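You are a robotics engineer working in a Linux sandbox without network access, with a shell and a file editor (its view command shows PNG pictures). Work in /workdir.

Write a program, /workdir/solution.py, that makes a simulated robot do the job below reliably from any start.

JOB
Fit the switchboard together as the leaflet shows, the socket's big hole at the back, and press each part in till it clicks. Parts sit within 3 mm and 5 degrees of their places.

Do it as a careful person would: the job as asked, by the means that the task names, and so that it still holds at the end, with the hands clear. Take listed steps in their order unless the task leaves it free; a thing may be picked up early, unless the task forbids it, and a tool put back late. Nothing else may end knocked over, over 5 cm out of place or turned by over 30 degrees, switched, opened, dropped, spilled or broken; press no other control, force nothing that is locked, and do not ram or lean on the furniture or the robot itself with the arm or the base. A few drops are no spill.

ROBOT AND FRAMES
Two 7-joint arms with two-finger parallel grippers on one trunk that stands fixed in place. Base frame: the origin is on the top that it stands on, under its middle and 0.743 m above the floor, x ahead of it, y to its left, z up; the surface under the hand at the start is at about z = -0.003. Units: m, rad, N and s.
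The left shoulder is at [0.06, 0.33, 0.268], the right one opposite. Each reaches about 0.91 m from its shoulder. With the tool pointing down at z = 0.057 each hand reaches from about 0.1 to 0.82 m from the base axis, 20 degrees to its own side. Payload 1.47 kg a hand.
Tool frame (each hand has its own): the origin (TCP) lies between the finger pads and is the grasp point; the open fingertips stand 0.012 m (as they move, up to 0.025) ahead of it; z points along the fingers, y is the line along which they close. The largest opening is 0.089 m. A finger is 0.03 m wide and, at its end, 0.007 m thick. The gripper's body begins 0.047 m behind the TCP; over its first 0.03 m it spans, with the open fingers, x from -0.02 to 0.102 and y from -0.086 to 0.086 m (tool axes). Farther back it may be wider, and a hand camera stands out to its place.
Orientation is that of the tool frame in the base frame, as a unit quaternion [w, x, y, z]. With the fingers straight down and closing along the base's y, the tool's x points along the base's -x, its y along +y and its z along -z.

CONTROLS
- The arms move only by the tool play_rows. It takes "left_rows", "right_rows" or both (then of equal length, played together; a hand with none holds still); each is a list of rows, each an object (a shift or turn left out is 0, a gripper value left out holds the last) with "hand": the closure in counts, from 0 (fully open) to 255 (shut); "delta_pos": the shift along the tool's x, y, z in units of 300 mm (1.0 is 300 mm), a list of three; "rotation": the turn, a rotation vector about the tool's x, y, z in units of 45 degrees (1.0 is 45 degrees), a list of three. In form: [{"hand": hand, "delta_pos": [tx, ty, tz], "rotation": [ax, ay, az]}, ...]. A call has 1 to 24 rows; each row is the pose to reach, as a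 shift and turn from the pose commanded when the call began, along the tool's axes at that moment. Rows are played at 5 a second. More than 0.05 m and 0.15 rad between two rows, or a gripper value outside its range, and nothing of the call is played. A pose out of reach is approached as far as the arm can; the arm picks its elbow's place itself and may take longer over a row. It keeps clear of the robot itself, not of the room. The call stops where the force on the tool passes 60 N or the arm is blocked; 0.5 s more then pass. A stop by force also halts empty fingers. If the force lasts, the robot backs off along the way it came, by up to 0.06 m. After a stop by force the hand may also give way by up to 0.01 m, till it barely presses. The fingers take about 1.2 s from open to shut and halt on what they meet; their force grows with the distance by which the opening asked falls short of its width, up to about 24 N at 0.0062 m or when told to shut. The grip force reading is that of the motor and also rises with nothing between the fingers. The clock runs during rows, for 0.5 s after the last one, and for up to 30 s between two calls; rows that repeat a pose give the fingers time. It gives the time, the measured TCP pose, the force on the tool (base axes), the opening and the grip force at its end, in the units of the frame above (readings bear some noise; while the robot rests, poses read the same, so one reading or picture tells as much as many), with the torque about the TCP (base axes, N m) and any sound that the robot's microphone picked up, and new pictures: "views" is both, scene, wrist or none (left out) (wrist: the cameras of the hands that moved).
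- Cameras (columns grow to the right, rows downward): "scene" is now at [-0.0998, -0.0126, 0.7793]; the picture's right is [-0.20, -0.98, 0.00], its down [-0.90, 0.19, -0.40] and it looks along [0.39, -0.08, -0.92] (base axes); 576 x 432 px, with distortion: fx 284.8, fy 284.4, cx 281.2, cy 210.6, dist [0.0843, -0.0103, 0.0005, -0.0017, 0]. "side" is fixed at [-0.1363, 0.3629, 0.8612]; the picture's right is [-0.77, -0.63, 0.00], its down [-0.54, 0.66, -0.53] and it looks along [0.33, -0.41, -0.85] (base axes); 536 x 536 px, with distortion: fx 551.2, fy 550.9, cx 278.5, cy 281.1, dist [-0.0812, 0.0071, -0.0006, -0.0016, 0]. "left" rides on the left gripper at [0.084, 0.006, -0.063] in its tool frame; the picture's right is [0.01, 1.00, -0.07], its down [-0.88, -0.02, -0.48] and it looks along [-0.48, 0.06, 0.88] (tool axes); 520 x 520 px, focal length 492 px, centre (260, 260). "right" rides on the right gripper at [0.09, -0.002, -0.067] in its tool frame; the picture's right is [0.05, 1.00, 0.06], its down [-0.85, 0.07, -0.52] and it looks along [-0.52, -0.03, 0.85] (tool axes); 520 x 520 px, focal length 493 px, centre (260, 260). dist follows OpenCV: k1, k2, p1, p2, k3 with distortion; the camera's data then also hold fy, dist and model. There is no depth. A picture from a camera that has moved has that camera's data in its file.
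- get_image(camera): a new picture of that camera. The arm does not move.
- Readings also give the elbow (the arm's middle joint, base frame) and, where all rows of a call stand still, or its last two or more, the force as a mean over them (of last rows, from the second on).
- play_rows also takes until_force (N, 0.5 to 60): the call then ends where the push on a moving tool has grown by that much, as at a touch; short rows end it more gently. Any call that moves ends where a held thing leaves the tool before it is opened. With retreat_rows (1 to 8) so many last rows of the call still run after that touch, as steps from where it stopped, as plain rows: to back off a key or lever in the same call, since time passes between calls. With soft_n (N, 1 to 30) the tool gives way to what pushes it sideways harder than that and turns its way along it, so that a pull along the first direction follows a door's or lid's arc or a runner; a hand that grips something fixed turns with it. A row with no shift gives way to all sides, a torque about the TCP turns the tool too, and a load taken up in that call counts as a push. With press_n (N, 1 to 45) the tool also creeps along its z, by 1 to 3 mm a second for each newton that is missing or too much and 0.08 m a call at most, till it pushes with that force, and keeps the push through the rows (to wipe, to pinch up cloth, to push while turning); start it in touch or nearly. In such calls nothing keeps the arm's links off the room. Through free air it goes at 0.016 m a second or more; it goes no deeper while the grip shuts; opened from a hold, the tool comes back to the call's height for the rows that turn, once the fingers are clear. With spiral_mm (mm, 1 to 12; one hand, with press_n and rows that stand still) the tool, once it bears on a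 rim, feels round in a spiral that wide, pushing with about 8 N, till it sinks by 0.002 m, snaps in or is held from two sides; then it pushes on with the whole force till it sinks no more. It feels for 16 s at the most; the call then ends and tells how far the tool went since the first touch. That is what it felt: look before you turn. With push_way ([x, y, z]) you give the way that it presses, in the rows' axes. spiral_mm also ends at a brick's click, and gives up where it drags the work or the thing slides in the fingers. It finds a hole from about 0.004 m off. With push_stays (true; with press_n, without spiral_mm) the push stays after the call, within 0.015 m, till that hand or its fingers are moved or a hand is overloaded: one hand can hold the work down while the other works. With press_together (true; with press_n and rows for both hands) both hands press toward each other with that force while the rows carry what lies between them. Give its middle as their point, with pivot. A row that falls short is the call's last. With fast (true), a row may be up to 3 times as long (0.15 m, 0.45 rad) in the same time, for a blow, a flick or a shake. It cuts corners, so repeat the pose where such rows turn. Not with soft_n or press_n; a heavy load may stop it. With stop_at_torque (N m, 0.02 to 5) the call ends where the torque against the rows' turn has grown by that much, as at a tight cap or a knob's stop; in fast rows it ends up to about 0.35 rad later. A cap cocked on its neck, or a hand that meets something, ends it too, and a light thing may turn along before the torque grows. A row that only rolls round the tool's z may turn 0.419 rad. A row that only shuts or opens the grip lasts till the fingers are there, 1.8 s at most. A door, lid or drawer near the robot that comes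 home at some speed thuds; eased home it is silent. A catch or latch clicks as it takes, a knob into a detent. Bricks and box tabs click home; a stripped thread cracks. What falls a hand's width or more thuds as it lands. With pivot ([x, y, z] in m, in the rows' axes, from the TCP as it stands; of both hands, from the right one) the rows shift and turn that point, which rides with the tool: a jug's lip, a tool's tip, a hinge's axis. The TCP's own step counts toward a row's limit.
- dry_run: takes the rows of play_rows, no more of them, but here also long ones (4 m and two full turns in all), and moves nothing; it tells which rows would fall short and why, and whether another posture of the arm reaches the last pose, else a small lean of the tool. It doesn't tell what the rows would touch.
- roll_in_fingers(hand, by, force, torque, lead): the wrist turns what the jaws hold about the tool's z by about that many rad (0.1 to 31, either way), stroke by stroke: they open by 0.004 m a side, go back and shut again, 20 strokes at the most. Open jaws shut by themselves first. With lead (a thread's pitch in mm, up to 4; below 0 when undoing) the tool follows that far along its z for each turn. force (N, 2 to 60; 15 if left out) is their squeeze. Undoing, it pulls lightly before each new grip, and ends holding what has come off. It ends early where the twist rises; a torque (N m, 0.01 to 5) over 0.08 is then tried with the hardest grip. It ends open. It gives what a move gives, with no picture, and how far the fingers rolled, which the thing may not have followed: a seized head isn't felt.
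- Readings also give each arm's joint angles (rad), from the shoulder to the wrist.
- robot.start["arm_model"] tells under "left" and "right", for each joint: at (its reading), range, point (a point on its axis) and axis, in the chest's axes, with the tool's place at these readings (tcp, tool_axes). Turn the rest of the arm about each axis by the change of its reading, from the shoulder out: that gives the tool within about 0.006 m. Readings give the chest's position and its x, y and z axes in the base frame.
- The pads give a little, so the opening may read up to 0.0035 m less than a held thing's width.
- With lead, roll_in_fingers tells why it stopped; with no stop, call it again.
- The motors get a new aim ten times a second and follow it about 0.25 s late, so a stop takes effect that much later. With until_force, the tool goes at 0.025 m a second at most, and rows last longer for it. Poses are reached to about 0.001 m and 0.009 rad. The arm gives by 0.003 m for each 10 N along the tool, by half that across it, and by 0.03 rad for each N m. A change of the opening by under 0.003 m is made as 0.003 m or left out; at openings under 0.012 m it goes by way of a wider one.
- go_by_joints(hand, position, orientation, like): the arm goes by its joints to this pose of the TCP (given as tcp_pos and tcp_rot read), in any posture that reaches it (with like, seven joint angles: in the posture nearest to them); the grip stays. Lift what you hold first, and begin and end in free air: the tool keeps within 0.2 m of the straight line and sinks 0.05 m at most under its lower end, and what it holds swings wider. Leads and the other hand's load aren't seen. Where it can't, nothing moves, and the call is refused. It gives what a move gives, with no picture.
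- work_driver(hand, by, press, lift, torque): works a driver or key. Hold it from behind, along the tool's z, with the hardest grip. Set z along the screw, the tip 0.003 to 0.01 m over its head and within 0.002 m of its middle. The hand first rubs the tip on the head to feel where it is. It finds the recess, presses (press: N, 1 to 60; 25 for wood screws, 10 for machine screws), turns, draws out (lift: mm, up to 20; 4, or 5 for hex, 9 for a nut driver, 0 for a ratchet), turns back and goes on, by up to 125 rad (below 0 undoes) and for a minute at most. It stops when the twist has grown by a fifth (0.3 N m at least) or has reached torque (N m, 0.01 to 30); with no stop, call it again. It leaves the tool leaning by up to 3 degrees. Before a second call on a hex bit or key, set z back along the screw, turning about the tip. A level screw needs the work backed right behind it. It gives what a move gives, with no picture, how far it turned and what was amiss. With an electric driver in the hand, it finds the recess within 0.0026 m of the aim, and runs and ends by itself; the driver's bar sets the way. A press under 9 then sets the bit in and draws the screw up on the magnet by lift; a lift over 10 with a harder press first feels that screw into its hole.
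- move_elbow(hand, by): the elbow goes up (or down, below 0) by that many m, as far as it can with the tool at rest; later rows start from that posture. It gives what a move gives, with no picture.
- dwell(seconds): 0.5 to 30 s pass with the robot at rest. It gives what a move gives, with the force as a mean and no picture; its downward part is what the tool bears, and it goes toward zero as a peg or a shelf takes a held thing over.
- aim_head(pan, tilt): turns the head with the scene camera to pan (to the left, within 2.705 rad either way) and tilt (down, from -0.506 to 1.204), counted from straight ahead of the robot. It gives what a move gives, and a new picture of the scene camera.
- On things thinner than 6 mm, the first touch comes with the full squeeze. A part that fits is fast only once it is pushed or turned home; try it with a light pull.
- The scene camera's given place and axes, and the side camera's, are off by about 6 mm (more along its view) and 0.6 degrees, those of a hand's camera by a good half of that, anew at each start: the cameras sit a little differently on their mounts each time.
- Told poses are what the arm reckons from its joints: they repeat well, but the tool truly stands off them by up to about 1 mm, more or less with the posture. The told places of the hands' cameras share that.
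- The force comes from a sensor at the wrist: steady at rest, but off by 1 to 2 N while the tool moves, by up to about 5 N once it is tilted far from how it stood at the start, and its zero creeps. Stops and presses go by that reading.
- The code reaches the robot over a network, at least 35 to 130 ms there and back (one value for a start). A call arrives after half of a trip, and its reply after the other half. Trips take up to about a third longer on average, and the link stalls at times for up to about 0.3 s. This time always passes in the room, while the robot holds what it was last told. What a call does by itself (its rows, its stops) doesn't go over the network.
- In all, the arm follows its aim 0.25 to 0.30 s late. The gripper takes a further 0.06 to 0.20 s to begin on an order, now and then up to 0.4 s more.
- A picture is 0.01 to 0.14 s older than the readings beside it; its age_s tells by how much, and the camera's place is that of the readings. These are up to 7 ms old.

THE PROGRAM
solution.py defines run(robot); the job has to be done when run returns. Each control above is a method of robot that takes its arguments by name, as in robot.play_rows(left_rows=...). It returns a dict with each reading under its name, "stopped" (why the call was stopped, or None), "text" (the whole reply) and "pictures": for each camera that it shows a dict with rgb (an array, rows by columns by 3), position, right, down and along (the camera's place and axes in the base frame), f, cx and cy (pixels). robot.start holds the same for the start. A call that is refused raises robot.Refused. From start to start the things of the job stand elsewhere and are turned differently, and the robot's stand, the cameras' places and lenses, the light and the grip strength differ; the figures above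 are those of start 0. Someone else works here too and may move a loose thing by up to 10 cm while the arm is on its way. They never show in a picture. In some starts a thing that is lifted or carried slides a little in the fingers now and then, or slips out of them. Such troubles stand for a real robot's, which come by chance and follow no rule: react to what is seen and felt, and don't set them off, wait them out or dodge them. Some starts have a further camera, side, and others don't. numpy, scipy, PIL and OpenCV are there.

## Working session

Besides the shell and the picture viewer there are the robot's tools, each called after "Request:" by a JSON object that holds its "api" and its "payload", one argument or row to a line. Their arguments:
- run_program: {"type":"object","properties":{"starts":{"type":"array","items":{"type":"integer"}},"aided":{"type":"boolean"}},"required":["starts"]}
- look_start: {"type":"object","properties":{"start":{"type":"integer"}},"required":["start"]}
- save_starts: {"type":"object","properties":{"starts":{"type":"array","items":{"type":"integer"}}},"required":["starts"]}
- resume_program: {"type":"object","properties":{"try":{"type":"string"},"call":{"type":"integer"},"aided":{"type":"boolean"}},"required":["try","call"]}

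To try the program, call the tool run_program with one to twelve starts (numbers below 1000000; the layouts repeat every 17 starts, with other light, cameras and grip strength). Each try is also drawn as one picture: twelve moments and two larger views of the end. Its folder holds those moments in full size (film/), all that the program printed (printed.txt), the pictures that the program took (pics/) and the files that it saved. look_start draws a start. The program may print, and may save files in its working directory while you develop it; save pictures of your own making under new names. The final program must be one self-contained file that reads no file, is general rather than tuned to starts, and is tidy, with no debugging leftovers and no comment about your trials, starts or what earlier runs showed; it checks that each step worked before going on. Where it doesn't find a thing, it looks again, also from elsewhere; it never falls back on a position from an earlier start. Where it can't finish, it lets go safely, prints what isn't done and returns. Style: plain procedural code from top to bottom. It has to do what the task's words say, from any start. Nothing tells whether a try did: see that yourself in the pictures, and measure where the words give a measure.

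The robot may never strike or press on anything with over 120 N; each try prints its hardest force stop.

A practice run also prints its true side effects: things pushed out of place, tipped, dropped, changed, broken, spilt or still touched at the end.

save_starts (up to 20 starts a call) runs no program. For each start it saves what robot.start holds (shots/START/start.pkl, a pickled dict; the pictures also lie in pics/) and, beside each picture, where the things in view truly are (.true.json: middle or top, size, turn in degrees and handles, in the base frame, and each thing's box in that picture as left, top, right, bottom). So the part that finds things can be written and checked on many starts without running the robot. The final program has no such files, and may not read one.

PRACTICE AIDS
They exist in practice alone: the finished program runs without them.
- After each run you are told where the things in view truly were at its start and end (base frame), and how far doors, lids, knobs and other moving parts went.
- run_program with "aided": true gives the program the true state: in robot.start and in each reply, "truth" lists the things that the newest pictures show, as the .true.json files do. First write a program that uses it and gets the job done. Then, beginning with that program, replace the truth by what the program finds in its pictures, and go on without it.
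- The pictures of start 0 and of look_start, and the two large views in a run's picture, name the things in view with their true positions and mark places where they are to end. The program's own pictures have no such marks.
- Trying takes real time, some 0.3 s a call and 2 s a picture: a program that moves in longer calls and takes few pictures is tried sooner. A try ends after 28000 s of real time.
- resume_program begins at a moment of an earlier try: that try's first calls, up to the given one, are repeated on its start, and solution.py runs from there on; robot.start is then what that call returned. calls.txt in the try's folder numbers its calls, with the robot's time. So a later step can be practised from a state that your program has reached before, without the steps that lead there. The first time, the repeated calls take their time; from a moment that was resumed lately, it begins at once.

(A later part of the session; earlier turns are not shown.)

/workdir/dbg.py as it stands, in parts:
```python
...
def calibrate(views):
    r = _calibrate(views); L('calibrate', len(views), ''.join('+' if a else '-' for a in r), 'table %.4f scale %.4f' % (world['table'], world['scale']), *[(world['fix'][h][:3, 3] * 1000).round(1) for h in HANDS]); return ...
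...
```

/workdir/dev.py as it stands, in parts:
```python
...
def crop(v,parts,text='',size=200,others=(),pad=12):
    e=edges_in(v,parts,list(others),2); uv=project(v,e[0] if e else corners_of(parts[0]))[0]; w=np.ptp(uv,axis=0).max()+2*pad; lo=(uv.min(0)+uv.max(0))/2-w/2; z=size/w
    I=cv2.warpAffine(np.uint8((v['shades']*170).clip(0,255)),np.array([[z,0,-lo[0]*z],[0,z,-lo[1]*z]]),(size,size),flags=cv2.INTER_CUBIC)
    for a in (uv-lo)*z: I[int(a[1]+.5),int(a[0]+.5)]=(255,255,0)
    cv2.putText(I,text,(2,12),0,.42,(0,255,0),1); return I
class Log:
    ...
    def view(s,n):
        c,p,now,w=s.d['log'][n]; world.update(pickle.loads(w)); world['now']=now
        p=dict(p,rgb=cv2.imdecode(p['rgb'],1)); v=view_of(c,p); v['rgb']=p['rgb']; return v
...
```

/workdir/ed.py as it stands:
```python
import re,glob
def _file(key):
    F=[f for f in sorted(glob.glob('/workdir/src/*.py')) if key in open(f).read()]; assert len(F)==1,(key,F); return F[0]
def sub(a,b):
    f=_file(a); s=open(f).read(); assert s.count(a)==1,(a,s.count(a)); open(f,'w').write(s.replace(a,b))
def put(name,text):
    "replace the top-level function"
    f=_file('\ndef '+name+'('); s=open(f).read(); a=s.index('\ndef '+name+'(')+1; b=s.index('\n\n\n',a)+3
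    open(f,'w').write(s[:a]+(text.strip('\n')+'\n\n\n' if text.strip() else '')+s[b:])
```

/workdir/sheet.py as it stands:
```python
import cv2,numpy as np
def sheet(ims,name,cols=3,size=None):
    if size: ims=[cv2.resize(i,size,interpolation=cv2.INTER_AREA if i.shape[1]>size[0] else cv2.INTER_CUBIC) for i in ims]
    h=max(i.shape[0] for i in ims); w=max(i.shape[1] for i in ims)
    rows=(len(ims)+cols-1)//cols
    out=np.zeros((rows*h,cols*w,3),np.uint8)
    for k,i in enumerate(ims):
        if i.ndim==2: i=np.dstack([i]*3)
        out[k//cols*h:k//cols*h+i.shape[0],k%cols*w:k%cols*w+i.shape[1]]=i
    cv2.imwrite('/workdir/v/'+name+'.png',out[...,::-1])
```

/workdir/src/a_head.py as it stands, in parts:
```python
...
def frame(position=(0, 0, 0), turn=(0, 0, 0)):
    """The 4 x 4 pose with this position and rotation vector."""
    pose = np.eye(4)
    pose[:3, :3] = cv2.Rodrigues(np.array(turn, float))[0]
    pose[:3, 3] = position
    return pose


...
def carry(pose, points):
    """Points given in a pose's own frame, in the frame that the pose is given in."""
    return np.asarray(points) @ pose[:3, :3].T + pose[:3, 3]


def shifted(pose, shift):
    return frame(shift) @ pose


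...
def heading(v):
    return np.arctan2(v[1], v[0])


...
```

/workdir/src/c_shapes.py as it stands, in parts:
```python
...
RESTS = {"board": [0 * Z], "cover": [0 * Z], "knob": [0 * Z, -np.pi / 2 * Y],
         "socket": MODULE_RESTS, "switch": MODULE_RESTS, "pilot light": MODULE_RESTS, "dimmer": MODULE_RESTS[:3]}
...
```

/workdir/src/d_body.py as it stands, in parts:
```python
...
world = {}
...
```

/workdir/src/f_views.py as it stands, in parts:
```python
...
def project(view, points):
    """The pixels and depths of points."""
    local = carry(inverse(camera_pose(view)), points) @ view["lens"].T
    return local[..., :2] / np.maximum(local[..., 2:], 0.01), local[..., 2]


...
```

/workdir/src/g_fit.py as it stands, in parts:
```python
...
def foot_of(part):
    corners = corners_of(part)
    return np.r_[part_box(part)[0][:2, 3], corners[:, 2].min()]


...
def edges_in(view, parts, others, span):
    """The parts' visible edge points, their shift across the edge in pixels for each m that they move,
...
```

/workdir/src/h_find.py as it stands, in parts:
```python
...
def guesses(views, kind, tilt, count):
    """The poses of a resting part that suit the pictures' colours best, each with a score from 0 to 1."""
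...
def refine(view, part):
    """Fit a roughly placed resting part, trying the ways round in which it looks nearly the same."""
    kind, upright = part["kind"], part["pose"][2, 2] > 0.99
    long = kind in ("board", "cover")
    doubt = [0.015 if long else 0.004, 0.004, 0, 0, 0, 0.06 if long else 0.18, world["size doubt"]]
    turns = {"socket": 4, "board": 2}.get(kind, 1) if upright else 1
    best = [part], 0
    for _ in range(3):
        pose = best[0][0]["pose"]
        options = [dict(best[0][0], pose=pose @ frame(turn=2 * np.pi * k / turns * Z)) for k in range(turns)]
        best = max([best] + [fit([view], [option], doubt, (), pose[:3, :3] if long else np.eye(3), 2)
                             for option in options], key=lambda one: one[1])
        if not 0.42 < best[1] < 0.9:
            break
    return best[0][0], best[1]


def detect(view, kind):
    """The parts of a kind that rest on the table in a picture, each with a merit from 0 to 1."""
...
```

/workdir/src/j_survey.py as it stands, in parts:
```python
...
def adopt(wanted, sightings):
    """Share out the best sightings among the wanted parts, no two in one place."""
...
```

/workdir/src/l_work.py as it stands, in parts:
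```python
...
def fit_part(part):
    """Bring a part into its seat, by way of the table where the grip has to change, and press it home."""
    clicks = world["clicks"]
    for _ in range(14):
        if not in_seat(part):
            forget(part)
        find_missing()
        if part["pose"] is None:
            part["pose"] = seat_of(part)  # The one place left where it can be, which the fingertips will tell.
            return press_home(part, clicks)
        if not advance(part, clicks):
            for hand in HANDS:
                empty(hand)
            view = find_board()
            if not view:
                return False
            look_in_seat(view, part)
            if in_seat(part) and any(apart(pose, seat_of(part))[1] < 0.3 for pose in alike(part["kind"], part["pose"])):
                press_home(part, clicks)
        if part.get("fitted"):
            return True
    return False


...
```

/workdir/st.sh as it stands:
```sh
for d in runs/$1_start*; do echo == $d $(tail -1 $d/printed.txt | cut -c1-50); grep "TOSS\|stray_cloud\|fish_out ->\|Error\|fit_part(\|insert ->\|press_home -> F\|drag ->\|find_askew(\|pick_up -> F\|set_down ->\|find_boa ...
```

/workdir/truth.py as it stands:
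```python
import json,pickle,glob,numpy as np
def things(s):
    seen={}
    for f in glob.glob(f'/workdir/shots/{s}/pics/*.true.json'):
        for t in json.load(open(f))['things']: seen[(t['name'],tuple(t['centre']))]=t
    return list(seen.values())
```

Request:
{"api": "run_program", "payload": {
  "starts": [73,74,75,76,77,78,79,80,81,82,83,84]
}}

```text
start 73: the program ran to its end; ended at 716 s after 375 calls; force stops 0; side effects: none; picture: runs/032_start73/film.png
truly, at the start (base frame, m): switchboard back middle [0.286, -0.099, 0.007], turned -156.0 degrees; socket module middle [0.218, 0.153, 0.006], turned -157.0 degrees; switch module middle [0.099, 0.165, 0.002], turned -77.0 degrees; switch module middle [0.418, -0.025, 0.002], turned 73.0 degrees; pilot light module middle [0.437, -0.096, 0.002], turned -95.0 degrees; dimmer module middle [0.253, 0.065, 0.003], turned -99.0 degrees; cover plate middle [0.295, -0.253, -0.004], turned 10.0 degrees; dimmer knob middle [0.299, -0.326, -0.001], turned -151.0 degrees; switchboard leaflet middle [0.57, 0.032, 0.121], turned -87.0 degrees; black ledger middle [0.389, -0.432, 0.017], turned -72.0 degrees
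truly, at the end (base frame, m): switchboard back middle [0.285, -0.097, 0.007], turned -156.0 degrees; socket module middle [0.327, -0.079, 0.018], turned -156.0 degrees; switch module middle [0.275, -0.101, 0.019], turned -156.0 degrees; switch module middle [0.296, -0.092, 0.019], turned -157.0 degrees; pilot light module middle [0.254, -0.11, 0.019], turned -156.0 degrees; dimmer module middle [0.233, -0.119, 0.022], turned -156.0 degrees; cover plate middle [0.285, -0.097, 0.027], turned 23.0 degrees; dimmer knob middle [0.233, -0.119, 0.04], turned -106.0 degrees
The switchboard is fitted together.

start 74: the program ran to its end; ended at 706 s after 370 calls; force stops 0; side effects: none; picture: runs/032_start74/film.png
truly, at the start (base frame, m): switchboard back middle [0.24, -0.142, 0.008], turned -82.0 degrees; socket module middle [0.187, -0.372, 0.007], turned 27.0 degrees; switch module middle [0.408, 0.096, 0.002], turned -85.0 degrees; switch module middle [0.416, -0.327, 0.002], turned 135.0 degrees; pilot light module middle [0.119, -0.161, 0.002], turned 161.0 degrees; dimmer module middle [0.209, 0.025, 0.003], turned 70.0 degrees; cover plate middle [0.326, -0.054, -0.004], turned -85.0 degrees; dimmer knob middle [0.208, -0.279, -0.001], turned -1.0 degrees; black ledger middle [0.437, -0.618, 0.015], turned -87.0 degrees; switchboard leaflet middle [0.574, -0.065, 0.118], turned -80.0 degrees
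truly, at the end (base frame, m): switchboard back middle [0.239, -0.142, 0.008], turned -83.0 degrees; socket module middle [0.233, -0.094, 0.019], turned -83.0 degrees; switch module middle [0.24, -0.154, 0.02], turned -83.0 degrees; switch module middle [0.237, -0.13, 0.02], turned -83.0 degrees; pilot light module middle [0.243, -0.178, 0.02], turned 97.0 degrees; dimmer module middle [0.246, -0.202, 0.023], turned -83.0 degrees; cover plate middle [0.239, -0.142, 0.029], turned -83.0 degrees; dimmer knob middle [0.246, -0.202, 0.042], turned -166.0 degrees
The switchboard is fitted together.

start 75: the program ran to its end; ended at 1996 s after 975 calls; force stops 0; side effects: none; picture: runs/032_start75/film.png
truly, at the start (base frame, m): switchboard back middle [0.216, 0.03, 0.014], turned -80.0 degrees; socket module middle [0.26, -0.148, 0.013], turned -141.0 degrees; switch module middle [0.089, -0.003, 0.009], turned -125.0 degrees; switch module middle [0.226, -0.229, 0.009], turned 104.0 degrees; pilot light module middle [0.093, 0.239, 0.009], turned 120.0 degrees; dimmer module middle [0.241, 0.281, 0.009], turned -105.0 degrees; cover plate middle [0.36, -0.055, 0.002], turned -88.0 degrees; dimmer knob middle [0.373, -0.283, 0.005], turned 144.0 degrees; switchboard leaflet middle [0.519, 0.02, 0.123], turned -93.0 degrees; green ledger middle [0.342, 0.473, 0.023], turned -129.0 degrees
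truly, at the end (base frame, m): switchboard back middle [0.213, 0.032, 0.014], turned -81.0 degrees; socket module middle [0.205, 0.081, 0.026], turned -81.0 degrees; switch module middle [0.21, 0.044, 0.027], turned -81.0 degrees; switch module middle [0.214, 0.02, 0.027], turned -81.0 degrees; pilot light module middle [0.218, -0.004, 0.027], turned -81.0 degrees; dimmer module middle [0.222, -0.029, 0.031], turned -81.0 degrees; cover plate middle [0.213, 0.032, 0.036], turned -81.0 degrees; dimmer knob middle [0.251, -0.14, 0.007], turned -115.0 degrees
Not fitted: knob

start 76: the program ran to its end; ended at 1159 s after 605 calls; force stops 0; side effects: none; picture: runs/032_start76/film.png
truly, at the start (base frame, m): switchboard back middle [0.15, -0.031, 0.008], turned -105.0 degrees; socket module middle [0.031, -0.094, 0.007], turned 30.0 degrees; switch module middle [0.237, 0.111, 0.003], turned -93.0 degrees; switch module middle [0.116, -0.218, 0.003], turned -8.0 degrees; pilot light module middle [0.321, 0.204, 0.003], turned -94.0 degrees; dimmer module middle [0.15, 0.21, 0.003], turned -6.0 degrees; cover plate middle [0.329, -0.102, -0.004], turned -87.0 degrees; dimmer knob middle [0.185, -0.258, -0.001], turned 148.0 degrees; switchboard leaflet middle [0.493, -0.072, 0.121], turned -88.0 degrees; green ledger middle [0.342, 0.465, 0.065], turned 104.0 degrees; black ledger middle [0.303, -0.445, 0.065], turned 27.0 degrees
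truly, at the end (base frame, m): switchboard back middle [0.149, -0.032, 0.008], turned -105.0 degrees; socket module middle [0.162, 0.015, 0.019], turned -105.0 degrees; switch module middle [0.152, -0.02, 0.02], turned -105.0 degrees; switch module middle [0.145, -0.043, 0.02], turned -105.0 degrees; pilot light module middle [0.14, -0.067, 0.02], turned -105.0 degrees; dimmer module middle [0.133, -0.09, 0.024], turned -105.0 degrees; cover plate middle [0.149, -0.032, 0.029], turned -105.0 degrees; dimmer knob middle [0.133, -0.09, 0.042], turned -32.0 degrees
The switchboard is fitted together.

start 77: the program ran to its end; ended at 695 s after 362 calls; force stops 0; side effects: none; picture: runs/032_start77/film.png
truly, at the start (base frame, m): switchboard back middle [0.401, -0.335, 0.01], turned 98.0 degrees; socket module middle [0.141, -0.444, 0.009], turned 144.0 degrees; switch module middle [0.277, -0.377, 0.005], turned 19.0 degrees; switch module middle [0.423, -0.615, 0.005], turned -166.0 degrees; pilot light module middle [0.15, -0.129, 0.005], turned 33.0 degrees; dimmer module middle [0.4, -0.122, 0.005], turned 49.0 degrees; cover plate middle [0.498, -0.297, -0.002], turned -91.0 degrees; dimmer knob middle [0.379, -0.528, 0.001], turned 89.0 degrees; green ledger middle [0.484, 0.211, 0.102], turned -133.0 degrees; switchboard leaflet middle [0.663, -0.211, 0.126], turned -95.0 degrees
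truly, at the end (base frame, m): switchboard back middle [0.398, -0.335, 0.01], turned 98.0 degrees; socket module middle [0.405, -0.385, 0.022], turned 99.0 degrees; switch module middle [0.399, -0.347, 0.023], turned 98.0 degrees; switch module middle [0.395, -0.322, 0.023], turned 98.0 degrees; pilot light module middle [0.392, -0.297, 0.023], turned 98.0 degrees; dimmer module middle [0.388, -0.273, 0.027], turned 98.0 degrees; cover plate middle [0.398, -0.335, 0.032], turned 98.0 degrees; dimmer knob middle [0.388, -0.273, 0.046], turned 106.0 degrees
The switchboard is fitted together.

start 78: the program ran to its end; ended at 729 s after 384 calls; force stops 0; side effects: none; picture: runs/032_start78/film.png
truly, at the start (base frame, m): switchboard back middle [0.305, -0.083, 0.006], turned -146.0 degrees; socket module middle [0.176, -0.287, 0.005], turned -88.0 degrees; switch module middle [0.116, 0.06, 0.001], turned 89.0 degrees; switch module middle [0.34, -0.258, 0.001], turned -91.0 degrees; pilot light module middle [0.11, -0.07, 0.001], turned 22.0 degrees; dimmer module middle [0.35, 0.09, 0.002], turned -29.0 degrees; cover plate middle [0.434, -0.381, -0.005], turned -82.0 degrees; dimmer knob middle [0.152, -0.089, -0.002], turned 14.0 degrees; switchboard leaflet middle [0.589, -0.007, 0.121], turned -87.0 degrees; black ledger middle [0.472, -0.625, 0.061], turned 5.0 degrees
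truly, at the end (base frame, m): switchboard back middle [0.307, -0.091, 0.006], turned -144.0 degrees; socket module middle [0.345, -0.064, 0.017], turned -144.0 degrees; switch module middle [0.298, -0.098, 0.018], turned -144.0 degrees; switch module middle [0.317, -0.084, 0.018], turned -144.0 degrees; pilot light module middle [0.279, -0.111, 0.018], turned -144.0 degrees; dimmer module middle [0.261, -0.125, 0.021], turned -144.0 degrees; cover plate middle [0.307, -0.091, 0.026], turned -144.0 degrees; dimmer knob middle [0.261, -0.125, 0.039], turned -169.0 degrees
The switchboard is fitted together.

start 79: the program ran to its end; ended at 924 s after 440 calls; force stops 0; side effects: none; picture: runs/032_start79/film.png
truly, at the start (base frame, m): switchboard back middle [0.233, -0.19, 0.014], turned -75.0 degrees; socket module middle [0.217, -0.361, 0.013], turned 124.0 degrees; switch module middle [0.376, 0.202, 0.009], turned -158.0 degrees; switch module middle [0.351, -0.181, 0.009], turned -12.0 degrees; pilot light module middle [0.227, 0.016, 0.009], turned 142.0 degrees; dimmer module middle [0.442, 0.176, 0.009], turned 61.0 degrees; cover plate middle [0.377, -0.004, 0.002], turned 88.0 degrees; dimmer knob middle [0.275, -0.325, 0.005], turned 134.0 degrees; switchboard leaflet middle [0.549, -0.196, 0.133], turned -101.0 degrees; green ledger middle [0.435, 0.421, 0.021], turned -41.0 degrees
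truly, at the end (base frame, m): switchboard back middle [0.232, -0.19, 0.014], turned -75.0 degrees; socket module middle [0.22, -0.143, 0.025], turned -75.0 degrees; switch module middle [0.229, -0.178, 0.026], turned -75.0 degrees; switch module middle [0.235, -0.202, 0.026], turned -75.0 degrees; pilot light module middle [0.241, -0.225, 0.026], turned -75.0 degrees; dimmer module middle [0.249, -0.249, 0.03], turned -75.0 degrees; cover plate middle [0.232, -0.19, 0.035], turned 105.0 degrees; dimmer knob middle [0.249, -0.249, 0.049], turned -58.0 degrees
The switchboard is fitted together.

start 80: the program ran to its end; ended at 598 s after 323 calls; force stops 0; side effects: none; picture: runs/032_start80/film.png
truly, at the start (base frame, m): switchboard back middle [0.191, -0.018, 0.011], turned -95.0 degrees; socket module middle [0.328, -0.213, 0.01], turned 144.0 degrees; switch module middle [0.22, 0.145, 0.006], turned 55.0 degrees; switch module middle [0.194, -0.176, 0.006], turned 118.0 degrees; pilot light module middle [0.323, 0.154, 0.006], turned 6.0 degrees; dimmer module middle [0.083, 0.188, 0.007], turned 127.0 degrees; cover plate middle [0.334, -0.009, 0.0], turned 82.0 degrees; dimmer knob middle [0.131, 0.056, 0.003], turned -90.0 degrees; green ledger middle [0.413, 0.465, 0.066], turned -112.0 degrees; switchboard leaflet middle [0.512, -0.034, 0.123], turned -96.0 degrees
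truly, at the end (base frame, m): switchboard back middle [0.191, -0.018, 0.011], turned -95.0 degrees; socket module middle [0.195, 0.029, 0.023], turned -95.0 degrees; switch module middle [0.19, -0.03, 0.023], turned -95.0 degrees; switch module middle [0.192, -0.006, 0.023], turned -95.0 degrees; pilot light module middle [0.188, -0.053, 0.023], turned -94.0 degrees; dimmer module middle [0.186, -0.077, 0.027], turned -94.0 degrees; cover plate middle [0.191, -0.018, 0.032], turned 85.0 degrees; dimmer knob middle [0.186, -0.077, 0.045], turned -14.0 degrees
The switchboard is fitted together.

start 81: the program ran to its end; ended at 757 s after 421 calls; force stops 0; side effects: none; picture: runs/032_start81/film.png
truly, at the start (base frame, m): switchboard back middle [0.337, 0.533, 0.013], turned 58.0 degrees; socket module middle [0.475, 0.481, 0.012], turned 126.0 degrees; switch module middle [0.207, 0.283, 0.008], turned -32.0 degrees; switch module middle [0.495, 0.616, 0.008], turned 76.0 degrees; pilot light module middle [0.473, 0.385, 0.008], turned 153.0 degrees; dimmer module middle [0.375, 0.405, 0.009], turned 111.0 degrees; cover plate middle [0.26, 0.574, 0.002], turned 50.0 degrees; dimmer knob middle [0.507, 0.775, 0.005], turned 126.0 degrees; switchboard leaflet middle [0.136, 0.682, 0.128], turned 55.0 degrees
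truly, at the end (base frame, m): switchboard back middle [0.339, 0.537, 0.013], turned 58.0 degrees; socket module middle [0.316, 0.5, 0.023], turned 58.0 degrees; switch module middle [0.344, 0.546, 0.024], turned 58.0 degrees; switch module middle [0.333, 0.528, 0.024], turned 58.0 degrees; pilot light module middle [0.356, 0.564, 0.024], turned 58.0 degrees; dimmer module middle [0.368, 0.583, 0.027], turned 58.0 degrees; cover plate middle [0.339, 0.537, 0.032], turned 58.0 degrees; dimmer knob middle [0.368, 0.583, 0.044], turned 144.0 degrees
The switchboard is fitted together.

start 82: the program ran to its end; ended at 684 s after 357 calls; force stops 1, the hardest at 60 N; side effects: none; picture: runs/032_start82/film.png
truly, at the start (base frame, m): switchboard back middle [0.162, -0.071, 0.012], turned -79.0 degrees; socket module middle [0.273, -0.283, 0.011], turned -115.0 degrees; switch module middle [0.308, -0.1, 0.007], turned 140.0 degrees; switch module middle [0.281, -0.166, 0.007], turned -78.0 degrees; pilot light module middle [0.187, 0.086, 0.007], turned -9.0 degrees; dimmer module middle [0.237, 0.286, 0.008], turned 134.0 degrees; cover plate middle [0.326, 0.04, 0.001], turned -90.0 degrees; dimmer knob middle [0.174, -0.202, 0.004], turned -95.0 degrees; switchboard leaflet middle [0.508, 0.023, 0.137], turned -90.0 degrees; black ledger middle [0.379, -0.473, 0.075], turned -79.0 degrees
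truly, at the end (base frame, m): switchboard back middle [0.16, -0.074, 0.012], turned -78.0 degrees; socket module middle [0.151, -0.031, 0.022], turned -78.0 degrees; switch module middle [0.159, -0.063, 0.023], turned -78.0 degrees; switch module middle [0.162, -0.085, 0.023], turned -78.0 degrees; pilot light module middle [0.168, -0.106, 0.023], turned -78.0 degrees; dimmer module middle [0.172, -0.127, 0.026], turned -78.0 degrees; cover plate middle [0.16, -0.074, 0.031], turned -78.0 degrees; dimmer knob middle [0.172, -0.127, 0.043], turned 88.0 degrees
The switchboard is fitted together.

start 83: the program ran to its end; ended at 653 s after 341 calls; force stops 0; side effects: none; picture: runs/032_start83/film.png
truly, at the start (base frame, m): switchboard back middle [0.294, -0.071, 0.011], turned -24.0 degrees; socket module middle [0.276, -0.216, 0.01], turned 111.0 degrees; switch module middle [0.253, 0.112, 0.006], turned 5.0 degrees; switch module middle [0.459, -0.276, 0.006], turned -174.0 degrees; pilot light module middle [0.344, 0.062, 0.006], turned -102.0 degrees; dimmer module middle [0.468, 0.103, 0.006], turned 38.0 degrees; cover plate middle [0.468, -0.089, 0.0], turned -113.0 degrees; dimmer knob middle [0.364, -0.321, 0.002], turned 19.0 degrees; switchboard leaflet middle [0.65, -0.084, 0.127], turned -84.0 degrees; green ledger middle [0.432, 0.409, 0.02], turned -79.0 degrees; black ledger middle [0.467, -0.596, 0.102], turned -32.0 degrees
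truly, at the end (base frame, m): switchboard back middle [0.293, -0.073, 0.011], turned -25.0 degrees; socket module middle [0.252, -0.054, 0.021], turned -25.0 degrees; switch module middle [0.283, -0.068, 0.022], turned -24.0 degrees; switch module middle [0.303, -0.078, 0.022], turned -25.0 degrees; pilot light module middle [0.323, -0.088, 0.022], turned 155.0 degrees; dimmer module middle [0.344, -0.097, 0.025], turned -25.0 degrees; cover plate middle [0.293, -0.073, 0.031], turned -25.0 degrees; dimmer knob middle [0.344, -0.097, 0.043], turned -62.0 degrees
The switchboard is fitted together.

start 84: the program ran to its end; ended at 739 s after 383 calls; force stops 0; side effects: none; picture: runs/032_start84/film.png
truly, at the start (base frame, m): switchboard back middle [0.19, 0.095, 0.006], turned -93.0 degrees; socket module middle [0.069, 0.079, 0.005], turned 114.0 degrees; switch module middle [0.082, -0.076, 0.001], turned -135.0 degrees; switch module middle [0.157, -0.149, 0.001], turned 111.0 degrees; pilot light module middle [0.242, 0.325, 0.001], turned 152.0 degrees; dimmer module middle [0.166, 0.253, 0.002], turned 178.0 degrees; cover plate middle [0.281, 0.045, -0.005], turned -87.0 degrees; dimmer knob middle [0.344, -0.104, -0.002], turned -151.0 degrees; switchboard leaflet middle [0.525, 0.091, 0.114], turned -88.0 degrees; green ledger middle [0.369, 0.595, 0.015], turned -128.0 degrees
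truly, at the end (base frame, m): switchboard back middle [0.19, 0.095, 0.006], turned -93.0 degrees; socket module middle [0.192, 0.14, 0.017], turned -93.0 degrees; switch module middle [0.189, 0.083, 0.018], turned -93.0 degrees; switch module middle [0.19, 0.106, 0.018], turned -93.0 degrees; pilot light module middle [0.188, 0.061, 0.018], turned -93.0 degrees; dimmer module middle [0.187, 0.038, 0.021], turned -93.0 degrees; cover plate middle [0.19, 0.095, 0.026], turned -93.0 degrees; dimmer knob middle [0.187, 0.038, 0.039], turned 34.0 degrees
The switchboard is fitted together.
```

```bash
cd /workdir && ./st.sh 032 1100 | grep -A1 "start75\|start76" | sed 's/.*#(dimmer)/#(dimmer)/;'; sed -n '/fit_part(knob/,$p' runs/032_start75/log.txt | grep -v "search\|look_in_seat\|find_board\|board 7" | sed 's/  */ /g' | cut -c1-150 | head -60; grep -n "60 N\|passed" runs/032_start82/log.txt | cut -c1-160
```

```text
== runs/032_start75 Not fitted: knob
#(dimmer);640 insert:T;654 #(cover);658 fish_out:F;664 drag:T;684 insert:T;700 #(knob);718 insert:F;735 pick_up:F;768 set_down:T;780 pick_up:F;796 pick_up:F;807 pick_up:F;822 pick_up:F;838 pick_up:F;860 find_askew(knob);875 askew 5 0.92 [ 0.25 -0.139 0.006] tilt 89;891 set_down:T;905 insert:F;918 pick_up:F;941 set_down:T;957 pick_up:F;968 pick_up:F;
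--
== runs/032_start76 The switchboard is fitted together.
#(dimmer);474 set_down:T;501 insert:T;515 #(cover);534 insert:F;559 insert:T;568 #(knob);588 insert:T;
[700 1501] fit_part(knob)
[704 1508] look([ 0.36 -0.27 -0.003], 0.3000, [4]) -> view131
[704 1508] adopt kno:[ 0.373 -0.283]/0.61/0
[704 1508] next_move(knob, [ 0.2219 -0.0284 0.0415]) -> move(right n1 w19 lean 0/0 to [ 0.222 -0.028])
[704 1508] pick_up(knob, move(right n1 w19 lean 0/0 to [ 0.222 -0.028]))
[712 1524] track v132 knob 1 m0.89 mm [-0.6 -0.5 -0.2] deg [0. 0. 0.6] 
[714 1528] lower(right, [ 0.3723 -0.2827 0.0242]) -> 0.0000
[716 1532] pick_up -> True
[716 1532] insert(right, [ 0.2219 -0.0284 0.0415])
[717 1535] ! go_by_joints {} stopped (right hand): the held thing left the tool [0.2815, -0.0753, 0.1131] [0.5, -0.1, -0.5] 0.0068 
[718 1537] carry_over(right, [1], True) -> None
[718 1537] insert -> False
[724 1545] look([ 0.213 0.033 -0.003], 0.3000) -> view133
[727 1552] look([ 0.28 -0.07 -0.003], 0.3000, [4]) -> view134
[727 1552] adopt kno:[ 0.308 -0.137]/0.61/90
[727 1552] next_move(knob, [ 0.2217 -0.0284 0.0418]) -> move(left n2 w19 lean -21/41 to [ 0.25 -0.14])
[727 1552] pick_up(knob, move(left n2 w19 lean -21/41 to [ 0.25 -0.14]))
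[735 1569] track v135 knob 1 m0.97 mm [-0.1 1.4 0. ] deg [-0. -0. 0.2] 
[735 1569] is_right_way_round(view135, knob) -> False
[735 1569] pick_up -> False
[739 1574] look([ 0.212 0.033 -0.002], 0.3000) -> view136
[742 1582] look([ 0.3 -0.13 -0.003], 0.3000, [4]) -> view137
[742 1582] adopt kno:None
[745 1585] look([ 0.24 0.01 -0.003], 0.3000, [4]) -> view138
[745 1585] adopt kno:None
[748 1589] look([ 0.44 -0.11 -0.003], 0.3000, [4]) -> view139
[748 1589] adopt kno:[ 0.309 -0.137]/0.62/90
[748 1589] next_move(knob, [ 0.2217 -0.0283 0.042 ]) -> move(right n2 w19 lean 7/7 to [ 0.25 -0.14])
[748 1589] pick_up(knob, move(right n2 w19 lean 7/7 to [ 0.25 -0.14]))
[757 1607] track v140 knob 1 m0.77 mm [-0. -0.9 -0.1] deg [ 0. -0. 0.3] 
[759 1612] lower(right, [ 0.3056 -0.138 0.0299]) -> -0.0002
[761 1615] pick_up -> True
[761 1615] set_down(right, [ 0.25 -0.14 0.0065])
[764 1620] track v141 knob 1 m0.82 mm [-0.1 0.2 -0.4] deg [ 0.2 0.3 -0. ] 
[766 1625] ! play_rows {'until_force': 4} stopped in row 15 (right hand): the force on the t [0.2457, -0.137, 0.0294] [0.3, 0.4, 0.3] 0.0188 
[766 1625] lower(right, [ 0.2457 -0.1374 0.0288], 4) -> 0.0006
[768 1628] set_down -> True
[772 1632] look([ 0.24 -0.13 -0.003], 0.3000, [4]) -> view142
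[772 1632] adopt kno:[ 0.245 -0.134]/0.00/90
[772 1632] next_move(knob, [ 0.2217 -0.0283 0.042 ]) -> move(left n2 w19 lean -21/41 to [ 0.25 -0.14])
[772 1632] pick_up(knob, move(left n2 w19 lean -21/41 to [ 0.25 -0.14]))
[780 1650] track v143 knob 1 m0.50 mm [ 3.6 -3.3 -0. ] deg [ 0. -0. 3.8] FAIL
[780 1650] pick_up -> False
[784 1656] look([ 0.212 0.033 -0.002], 0.3000) -> view144
[787 1664] look([ 0.24 -0.13 -0.003], 0.3000, [4]) -> view145
[787 1664] adopt kno:[ 0.245 -0.137]/0.47/0
[787 1664] next_move(knob, [ 0.2218 -0.0283 0.0418]) -> move(right n1 w19 lean 0/0 to [ 0.222 -0.028])
[787 1664] pick_up(knob, move(right n1 w19 lean 0/0 to [ 0.222 -0.028]))
[796 1681] track v146 knob 1 m0.45 mm [-4.5 0.4 0. ] deg [ 0. 0. -0.1] FAIL
[796 1681] pick_up -> False
[800 1686] look([ 0.212 0.033 -0.002], 0.3000) -> view147
[803 1694] look([ 0.24 -0.13 -0.003], 0.3000, [4]) -> view148
[803 1694] adopt kno:[ 0.245 -0.135]/0.43/90
[803 1694] next_move(knob, [ 0.2217 -0.0284 0.042 ]) -> move(right n2 w19 lean -21/41 to [ 0.25 -0.14])
[803 1694] pick_up(knob, move(right n2 w19 lean -21/41 to [ 0.25 -0.14]))
[807 1701] track v149 knob 1 m0.54 mm [-2.1 0.9 -0.1] deg [-0. 0. -0.3] 
[807 1701] is_right_way_round(view149, knob) -> False
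[807 1701] pick_up -> False
[811 1706] look([ 0.212 0.032 -0.002], 0.3000) -> view150
[814 1714] look([ 0.24 -0.13 -0.003], 0.3000, [4]) -> view151
213:[274 533]     bear 35 [-2.1  0.1  0.4] F [ 0. -1.  0.] gap 15.5 * the force on the tool passed its limit at 60 N
```

```bash
cd /workdir && sed -n '/^\[814 /,$p' runs/032_start75/log.txt | grep -v "search\|look_in_seat\|find_board\|board 7\|look(\|pick_up(\|lower" | sed 's/  */ /g; s/next_move.*-> //' | cut -c1-110 | head -50; cat > t43.py <<'E'
from dev import *
l=Log(sys.argv[1]); ims=[]
for n in map(int,sys.argv[2:]):
    v=l.view(n); k=world['parts'][-1]; P=foot_of(k) if k['pose'] is not None else k['last']
    T=[t for t in l.d['tracks'] if t[0]==n and t[1][0]['kind']=='knob']
    if not T:
        l.view(n+1); k=world['parts'][-1]; P=foot_of(k) if k['pose'] is not None else k['last']
    else: k=T[-1][1][0]
    c,d=project(v,P+0.009*Z); w=0.055*492/d; z=250/w; lo=c-w/2
    I=cv2.warpAffine(np.uint8((np.sqrt(v['shades'])*190).clip(0,255)),np.array([[z,0,-lo[0]*z],[0,z,-lo[1]*z]]),(250,250),flags=cv2.INTER_CUBIC)
    if k['pose'] is not None:
        e=edges_in(v,[k],[],2)
        if e:
            for a in (project(v,e[0])[0]-lo)*z: cv2.circle(I,(int(a[0]),int(a[1])),1,(255,255,0),-1)
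        a=(project(v,carry(k['pose'],0.015*Z))[0]-lo)*z; cv2.putText(I,'T',(int(a[0]),int(a[1])),0,.4,(255,0,0),1)
    cv2.putText(I,str(n),(2,14),0,.5,(0,255,0),1); ims.append(I)
sheet(ims,'a',6)
E
OMP_NUM_THREADS=1 python t43.py 032_start75 132 134 135 137 139 140 141 142 143 145 146 148 149 151 152 154 155 157
```

```text
[814 1714] adopt kno:[ 0.245 -0.135]/0.00/90
[814 1714] move(left n2 w19 lean -21/41 to [ 0.25 -0.14])
[822 1729] track v152 knob 1 m0.48 mm [ 3.3 -3.6 -0. ] deg [ 0. -0. 3.5] FAIL
[822 1729] pick_up -> False
[829 1742] adopt kno:[ 0.245 -0.137]/0.49/0
[829 1742] move(right n1 w19 lean 0/0 to [ 0.222 -0.028])
[838 1759] track v155 knob 1 m0.47 mm [-4.2 -0.1 -0. ] deg [ 0. 0. -0.1] FAIL
[838 1759] pick_up -> False
[845 1773] adopt kno:None
[848 1776] adopt kno:None
[853 1782] adopt kno:None
[857 1788] adopt kno:None
[860 1794] adopt kno:None
[860 1794] find_askew(knob)
[875 1813] stray_cloud 5 0.92 [ 0.25 -0.139 0.006] tilt 89
[875 1813] find_askew -> True
[875 1813] move(right n2 w19 lean -21/41 to [ 0.25 -0.14])
[879 1829] track v167 knob 1 m0.89 mm [ 1.4 1.3 -0.1] deg [ 0. 0. -0.1] 
[883 1837] pick_up -> True
[883 1837] set_down(right, [ 0.25 -0.14 0.0045])
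[887 1842] track v168 knob 1 m0.98 mm [-0. 0.2 -2.1] deg [-0.1 -0.9 0. ] 
[891 1850] set_down -> True
[895 1854] adopt kno:[ 0.252 -0.141]/0.62/0
[895 1854] move(right n1 w19 lean 0/0 to [ 0.222 -0.028])
[899 1861] track v170 knob 1 m0.85 mm [ 0.3 -0.3 -0.2] deg [0. 0. 0.7] 
[903 1869] pick_up -> True
[903 1869] insert(right, [ 0.2218 -0.0283 0.0418])
[904 1872] ! go_by_joints {} stopped (right hand): the held thing left the tool [0.2549, -0.103, 0.096] [0.0, 
[905 1874] carry_over(right, [1], True) -> None
[905 1874] insert -> False
[914 1890] adopt kno:[ 0.276 -0.111]/0.56/0
[914 1890] move(right n1 w19 lean 0/0 to [ 0.222 -0.028])
[918 1896] track v173 knob 1 m0.87 mm [-0.3 -0.9 -0.1] deg [0. 0. 0.6] 
[918 1896] is_right_way_round(view173, knob) -> False
[918 1896] pick_up -> False
[925 1909] adopt kno:[ 0.276 -0.11 ]/0.00/180
[925 1909] move(right n2 w19 lean -15/48 to [ 0.25 -0.14])
[929 1917] track v176 knob 1 m0.91 mm [ 1. 0.7 -0.1] deg [-0. 0. -0.] 
[933 1925] pick_up -> True
[933 1925] set_down(right, [ 0.25 -0.14 0.0157])
[937 1930] track v177 knob 1 m0.75 mm [ 0. 0. -1.] deg [ 0. -0.2 -0. ] 
[941 1937] set_down -> True
[946 1943] adopt kno:None
[949 1947] adopt kno:None
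[953 1952] adopt kno:[ 0.252 -0.139]/0.42/90
[953 1952] move(right n2 w19 lean -21/41 to [ 0.25 -0.14])
[957 1960] track v181 knob 1 m0.52 mm [-0.5 0.6 -0. ] deg [-0. 0. -0.] FAIL
[957 1960] pick_up -> False
[964 1973] adopt kno:[ 0.251 -0.14 ]/0.59/90
[964 1973] move(right n2 w19 lean -21/41 to [ 0.25 -0.14])
```

View /workdir/v/a.png

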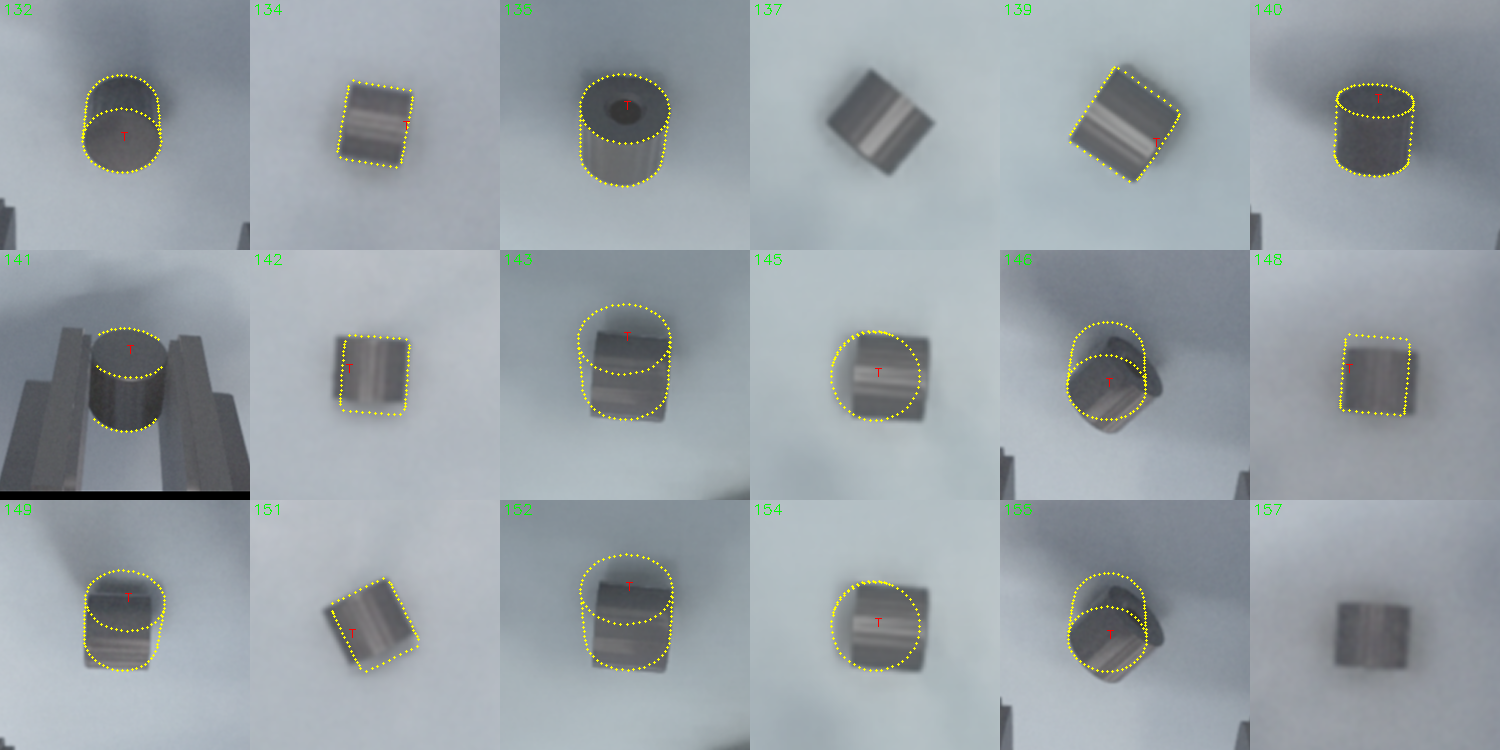

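```bash
cd /workdir && python - <<'E'
from ed import *
sub('''    turns = {"socket": 4, "board": 2}.get(kind, 1) if upright else 1
''','''    count = ({"socket": 4, "board": 2} if upright else {"knob": 12}).get(kind, 1)
    turns = [frame(turn=2 * np.pi * k / count * Z) for k in range(count)]
''')
sub('''        pose = best[0][0]["pose"]
        options = [dict(best[0][0], pose=pose @ frame(turn=2 * np.pi * k / turns * Z)) for k in range(turns)]
''','''        pose, foot = best[0][0]["pose"], foot_of(best[0][0])
        options = [dict(best[0][0], pose=shifted(turn @ shifted(pose, -foot), foot)) for turn in turns]
''')
sub("for _ in range(14):\n        if not in_seat","for _ in range(24):\n        if not in_seat")
E
cat > t44.py <<'E'
from dev import *
l=Log(sys.argv[1])
for n in map(int,sys.argv[2:]):
    v=l.view(n); t=time.time(); F=detect(v,'knob')
    print(n,'%.1fs'%(time.time()-t),[('%.2f'%m,foot_of(p)[:2].round(3).tolist(),round(np.degrees(np.arccos(p['pose'][2,2].clip(-1,1)))),round(np.degrees(heading(p['pose'][:,2])))%180) for m,p in F], ['%.2f'%guesses([v],'knob',t,1)[0][0] for t in RESTS['knob']])
E
OMP_NUM_THREADS=1 python t44.py 032_start75 131 134 137 139 142 145 148 151 154 157 169 172 175 178 179 180;  ./st.sh 032 1300 | grep -A1 "start75\|start76\|start79" | sed 's/#(knob).*//;'
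```

```text
131 2.2s [('0.61', [0.373, -0.283], 0, 0)] ['0.98', '0.97']
134 1.9s [('0.62', [0.308, -0.137], 90, 24)] ['0.98', '0.97']
137 2.4s [('0.43', [0.312, -0.141], 0, 0), ('0.62', [0.308, -0.137], 90, 24)] ['0.98', '0.97']
139 1.1s [('0.62', [0.309, -0.137], 90, 23)] ['0.94', '0.97']
142 2.2s [('0.44', [0.244, -0.135], 0, 0), ('0.58', [0.243, -0.135], 90, 152)] ['0.98', '0.97']
145 1.8s [('0.48', [0.245, -0.137], 0, 0), ('0.60', [0.243, -0.135], 90, 151)] ['0.98', '0.97']
148 2.1s [('0.61', [0.243, -0.135], 90, 150)] ['0.98', '0.97']
151 2.2s [('0.59', [0.243, -0.135], 90, 147)] ['0.98', '0.97']
154 1.9s [('0.47', [0.245, -0.137], 0, 0), ('0.60', [0.243, -0.135], 90, 151)] ['0.98', '0.97']
157 2.2s [('0.61', [0.243, -0.135], 90, 151)] ['0.98', '0.97']
169 2.4s [('0.62', [0.252, -0.141], 0, 0)] ['0.98', '0.96']
172 2.2s [('0.56', [0.276, -0.111], 0, 0)] ['0.98', '0.97']
175 2.1s [('0.55', [0.277, -0.11], 0, 0)] ['0.98', '0.95']
178 2.1s [('0.62', [0.251, -0.14], 90, 155)] ['0.98', '0.97']
179 2.4s [] ['0.75', '0.75']
180 2.3s [('0.59', [0.251, -0.139], 90, 153)] ['0.98', '0.97']
== runs/032_start75 Not fitted: knob
99 find_askew(switch);124 askew 5 0.36 [0.209 0.032 0.033] tilt 107;139 askew 5 0.36 [0.2 0.031 0.015] tilt 90;139 find_askew(cover);164 askew 5 0.51 [ 0.357 -0.053 0.008] tilt 178;179 askew 5 0.12 [0.233 0.022 0.037] tilt 40;391 #(socket);414 insert:T;428 #(switch);448 set_down:T;479 insert:T;493 #(switch);503 pick_up:F;534 insert:T;548 #(pilot light);572 set_down:T;596 insert:T;610 #(dimmer);640 insert:T;654 #(cover);658 fish_out:F;664 drag:T;684 insert:T;700 
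--
== runs/032_start76 The switchboard is fitted together.
45 #(socket);60 pick_up:F;92 pick_up:F;133 insert:T;147 #(switch);158 pick_up:F;180 pick_up:F;203 set_down:T;229 insert:T;244 #(switch);255 pick_up:F;281 pick_up:F;308 pick_up:F;338 fish_out:T;359 set_down:T;379 insert:T;394 #(pilot light);414 set_down:T;439 insert:T;453 #(dimmer);474 set_down:T;501 insert:T;515 #(cover);534 insert:F;559 insert:T;568 
--
== runs/032_start79 The switchboard is fitted together.
116 #(socket);134 insert:T;149 #(switch);173 set_down:T;198 insert:T;219 #(switch);242 set_down:T;267 insert:T;281 #(pilot light);305 insert:T;325 #(dimmer);351 insert:T;371 #(cover);396 insert:T;400 
```

```bash
cd /workdir && sed -n '1,/survey ->/p' runs/032_start75/log.txt | sed 's/  */ /g; s/, 0.[0-9]*, \[[34]\].*) -> / /' | cut -c1-230 | awk 'NR<=52 || /calibrate|search/' ; echo; sed -n '1,/survey ->/p' runs/032_start79/log.txt | grep "calibrate\|search"| cut -c1-110
```

```text
[0 0] survey()
[11 22] search({}, 0.4500, 16)
[16 32] look([ 0.28 -0.09 -0.004] view3
[16 32] adopt boa:[0.212 0.028]/0.74/0 soc:[ 0.257 -0.148]/0.80/0 swi:[ 0.223 -0.227]/0.94/82 swi:None pil:None dim:None cov:[ 0.355 -0.055]/0.87/0 kno:[ 0.368 -0.28 ]/0.59/0
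[19 44] look([ 0.24 0.25 -0.004] view4
[19 44] adopt boa:[0.212 0.028]/0.74/0 soc:[ 0.257 -0.148]/0.80/0 swi:[ 0.223 -0.227]/0.94/82 swi:None pil:[0.091 0.241]/0.77/82 dim:[0.237 0.283]/0.71/82 cov:[ 0.355 -0.055]/0.87/0 kno:[ 0.368 -0.28 ]/0.59/0
[22 57] look([ 0.1 -0.11 -0.004] view5
[22 57] adopt boa:[0.214 0.033]/0.77/0 soc:[ 0.258 -0.143]/0.85/0 swi:[ 0.223 -0.227]/0.94/82 swi:[ 0.097 -0.008]/0.69/80 pil:[0.091 0.241]/0.77/82 dim:[0.237 0.283]/0.71/82 cov:[ 0.355 -0.055]/0.87/0 kno:[ 0.368 -0.28 ]/0.59/0
[22 57] search -> True
[22 57] calibrate 3 +++ table 0.0445 scale 0.9043 [ 3.8 19.2 8.8] [0. 0. 0.]
[25 72] look([0.345 0.024 0.044], 0.5500) -> view6
[25 72] true_up()
[28 79] look([0.21 0.025 0.059] view7
[31 85] look([0.21 0.025 0.059] view8
[34 89] look([0.21 0.025 0.059] view9
[42 104] look([0.21 0.025 0.059] view10
[45 110] look([0.21 0.025 0.059] view11
[48 114] look([0.21 0.025 0.059] view12
[48 114] calibrate 10 ---------- table -0.0168 scale 1.0171 [-2.8 -9. 13.8] [ 2.1 -9.8 26.4]
[48 114] find_board()
[51 128] look([ 0.214 0.029 -0.017], 0.3000) -> view13
[54 150] look([ 0.214 0.029 -0.017], 0.4000) -> view14
[57 169] look([ 0.214 0.029 -0.017], 0.5500) -> view15
[57 169] track v15 board 1 m0.66 mm [0.1 0.1 0.1] deg [0. 0. 0.1] 
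[57 169] find_board -> view15
[57 169] search({}, 0.3000, 11)
[60 173] look([ 0.28 -0.11 -0.017] view16
[60 173] adopt soc:None swi:[ 0.222 -0.237]/0.70/82 swi:None pil:None dim:None cov:None kno:None
[63 182] look([ 0.22 0.25 -0.017] view17
[63 182] adopt soc:None swi:[ 0.222 -0.237]/0.70/82 swi:None pil:[0.089 0.239]/0.64/82 dim:[0.247 0.283]/0.72/82 cov:None kno:None
[67 191] look([ 0.36 -0.27 -0.017] view18
[67 191] adopt soc:None swi:[ 0.222 -0.237]/0.70/82 swi:None pil:[0.089 0.239]/0.64/82 dim:[0.247 0.283]/0.72/82 cov:None kno:[ 0.376 -0.284]/0.47/0
[70 201] look([ 0.14 0.03 -0.017] view19
[70 201] adopt soc:[ 0.094 -0.001]/0.45/82 swi:[ 0.222 -0.237]/0.70/82 swi:None pil:[0.089 0.239]/0.64/82 dim:[0.247 0.283]/0.72/82 cov:None kno:[ 0.376 -0.284]/0.47/0
[73 211] look([ 0.4 0.01 -0.017] view20
[73 211] adopt soc:[ 0.094 -0.001]/0.45/82 swi:[ 0.222 -0.237]/0.70/82 swi:None pil:[0.089 0.239]/0.64/82 dim:[0.247 0.283]/0.72/82 cov:None kno:[ 0.376 -0.284]/0.47/0
[76 220] look([ 0.06 -0.13 -0.017] view21
[76 220] adopt soc:[ 0.091 -0.004]/0.50/82 swi:[ 0.222 -0.237]/0.70/82 swi:None pil:[0.089 0.239]/0.64/82 dim:[0.247 0.283]/0.72/82 cov:None kno:[ 0.376 -0.284]/0.47/0
[79 225] look([-0.04 0.13 -0.017] view22
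[79 225] adopt soc:[ 0.091 -0.004]/0.50/82 swi:[ 0.222 -0.237]/0.70/82 swi:None pil:[0.089 0.239]/0.64/82 dim:[0.247 0.283]/0.72/82 cov:None kno:[ 0.376 -0.284]/0.47/0
[88 245] look([ 0.52 -0.11 -0.017] view23
[88 245] adopt soc:[ 0.091 -0.004]/0.50/82 swi:[ 0.222 -0.237]/0.70/82 swi:None pil:[0.089 0.239]/0.64/82 dim:[0.247 0.283]/0.72/82 cov:None kno:[ 0.376 -0.284]/0.47/0
[92 256] look([ 0.44 0.21 -0.017] view24
[92 256] adopt soc:[ 0.091 -0.004]/0.50/82 swi:[ 0.222 -0.237]/0.70/82 swi:None pil:[0.089 0.239]/0.64/82 dim:[0.247 0.283]/0.72/82 cov:None kno:[ 0.376 -0.284]/0.47/0
[96 265] look([-0.14 -0.09 -0.017] view25
[96 265] adopt soc:[ 0.091 -0.004]/0.50/82 swi:[ 0.222 -0.237]/0.70/82 swi:None pil:[0.089 0.239]/0.64/82 dim:[0.247 0.283]/0.72/82 cov:None kno:[ 0.376 -0.284]/0.47/0
[99 272] look([ 0.26 0.11 -0.017] view26
[99 272] adopt soc:[ 0.091 -0.004]/0.50/82 swi:[ 0.222 -0.237]/0.70/82 swi:None pil:[0.089 0.239]/0.64/82 dim:[0.247 0.283]/0.72/82 cov:None kno:[ 0.376 -0.284]/0.47/0
[99 272] search -> False
[99 272] find_askew(switch)
[102 282] look([ 0.099 -0.009 -0.017] view27
[110 298] look([ 0.099 -0.009 -0.017] view28
[185 529] search({}, 0.4000, 24, [11])
[328 816] search -> False
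[352 862] calibrate 41 ----------------------------------------- table 0.0045 scale 1.0308 [-14.8 0.5 -14.7] [ 8. -11. -9.8]
[355 873] search({}, 0.3000, 11)
[367 901] search -> True
[390 943] calibrate 10 ++++++++++ table -0.0030 scale 1.0487 [-2.3 -1.6 -8.1] [-2.1 -2.1 2.2]

[10 21]   search({}, 0.4500, 16)
[81 221]   search -> False
[81 221]   search({}, 0.3000, 30)
[90 254]   search -> True
[90 254]   calibrate 19 ++-+-+-+-+-+-++++++ table -0.0022 scale 1.0335 [-1.3 -2.7  3.4] [-0.7  1.7 -3. ]
[115 312]     calibrate 26 ++++++++-+-+-+-+-+-+++++++ table -0.0030 scale 1.0331 [-1.9 -4.8  4.7] [-0.9  2.2 -
```

```bash
cd /workdir && cat > t45.py <<'E'
import dev
from dev import *
l=Log('032_start75'); V=[l.view(n) for n in (3,4,5)]
S=[]
for v in V:
    for kind in dict.fromkeys(p['kind'] for p in world['parts']): S+=detect(v,kind)
adopt(world['parts'],S); print(world['scale'],world['table'])
pickle.dump({k:world[k] for k in ('parts','board','scale','table','fix')},open('/tmp/w75.pkl','wb'))
ims=[]
_b=dev.best_fit
def bf(view,parts,*a):
    r=_b(view,parts,*a); ims.append(crop(view,r[0],'%d %.2f %s'%([id(v) for v in V].index(id(view)),r[1],((foot_of(r[0][0])-foot_of(parts[0]))*1000).round()),240)); return r
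dev.best_fit=bf
print(calibrate(V),world['table'],world['scale'],world['fix']['left'][:3,3])
sheet(ims,'a',6)
E
OMP_NUM_THREADS=1 python t45.py
```

```text
1.0348665558338235 -0.004
[True, True, True] 0.04421482182551714 0.9049941423992268 [0.0038 0.0192 0.0088]
```

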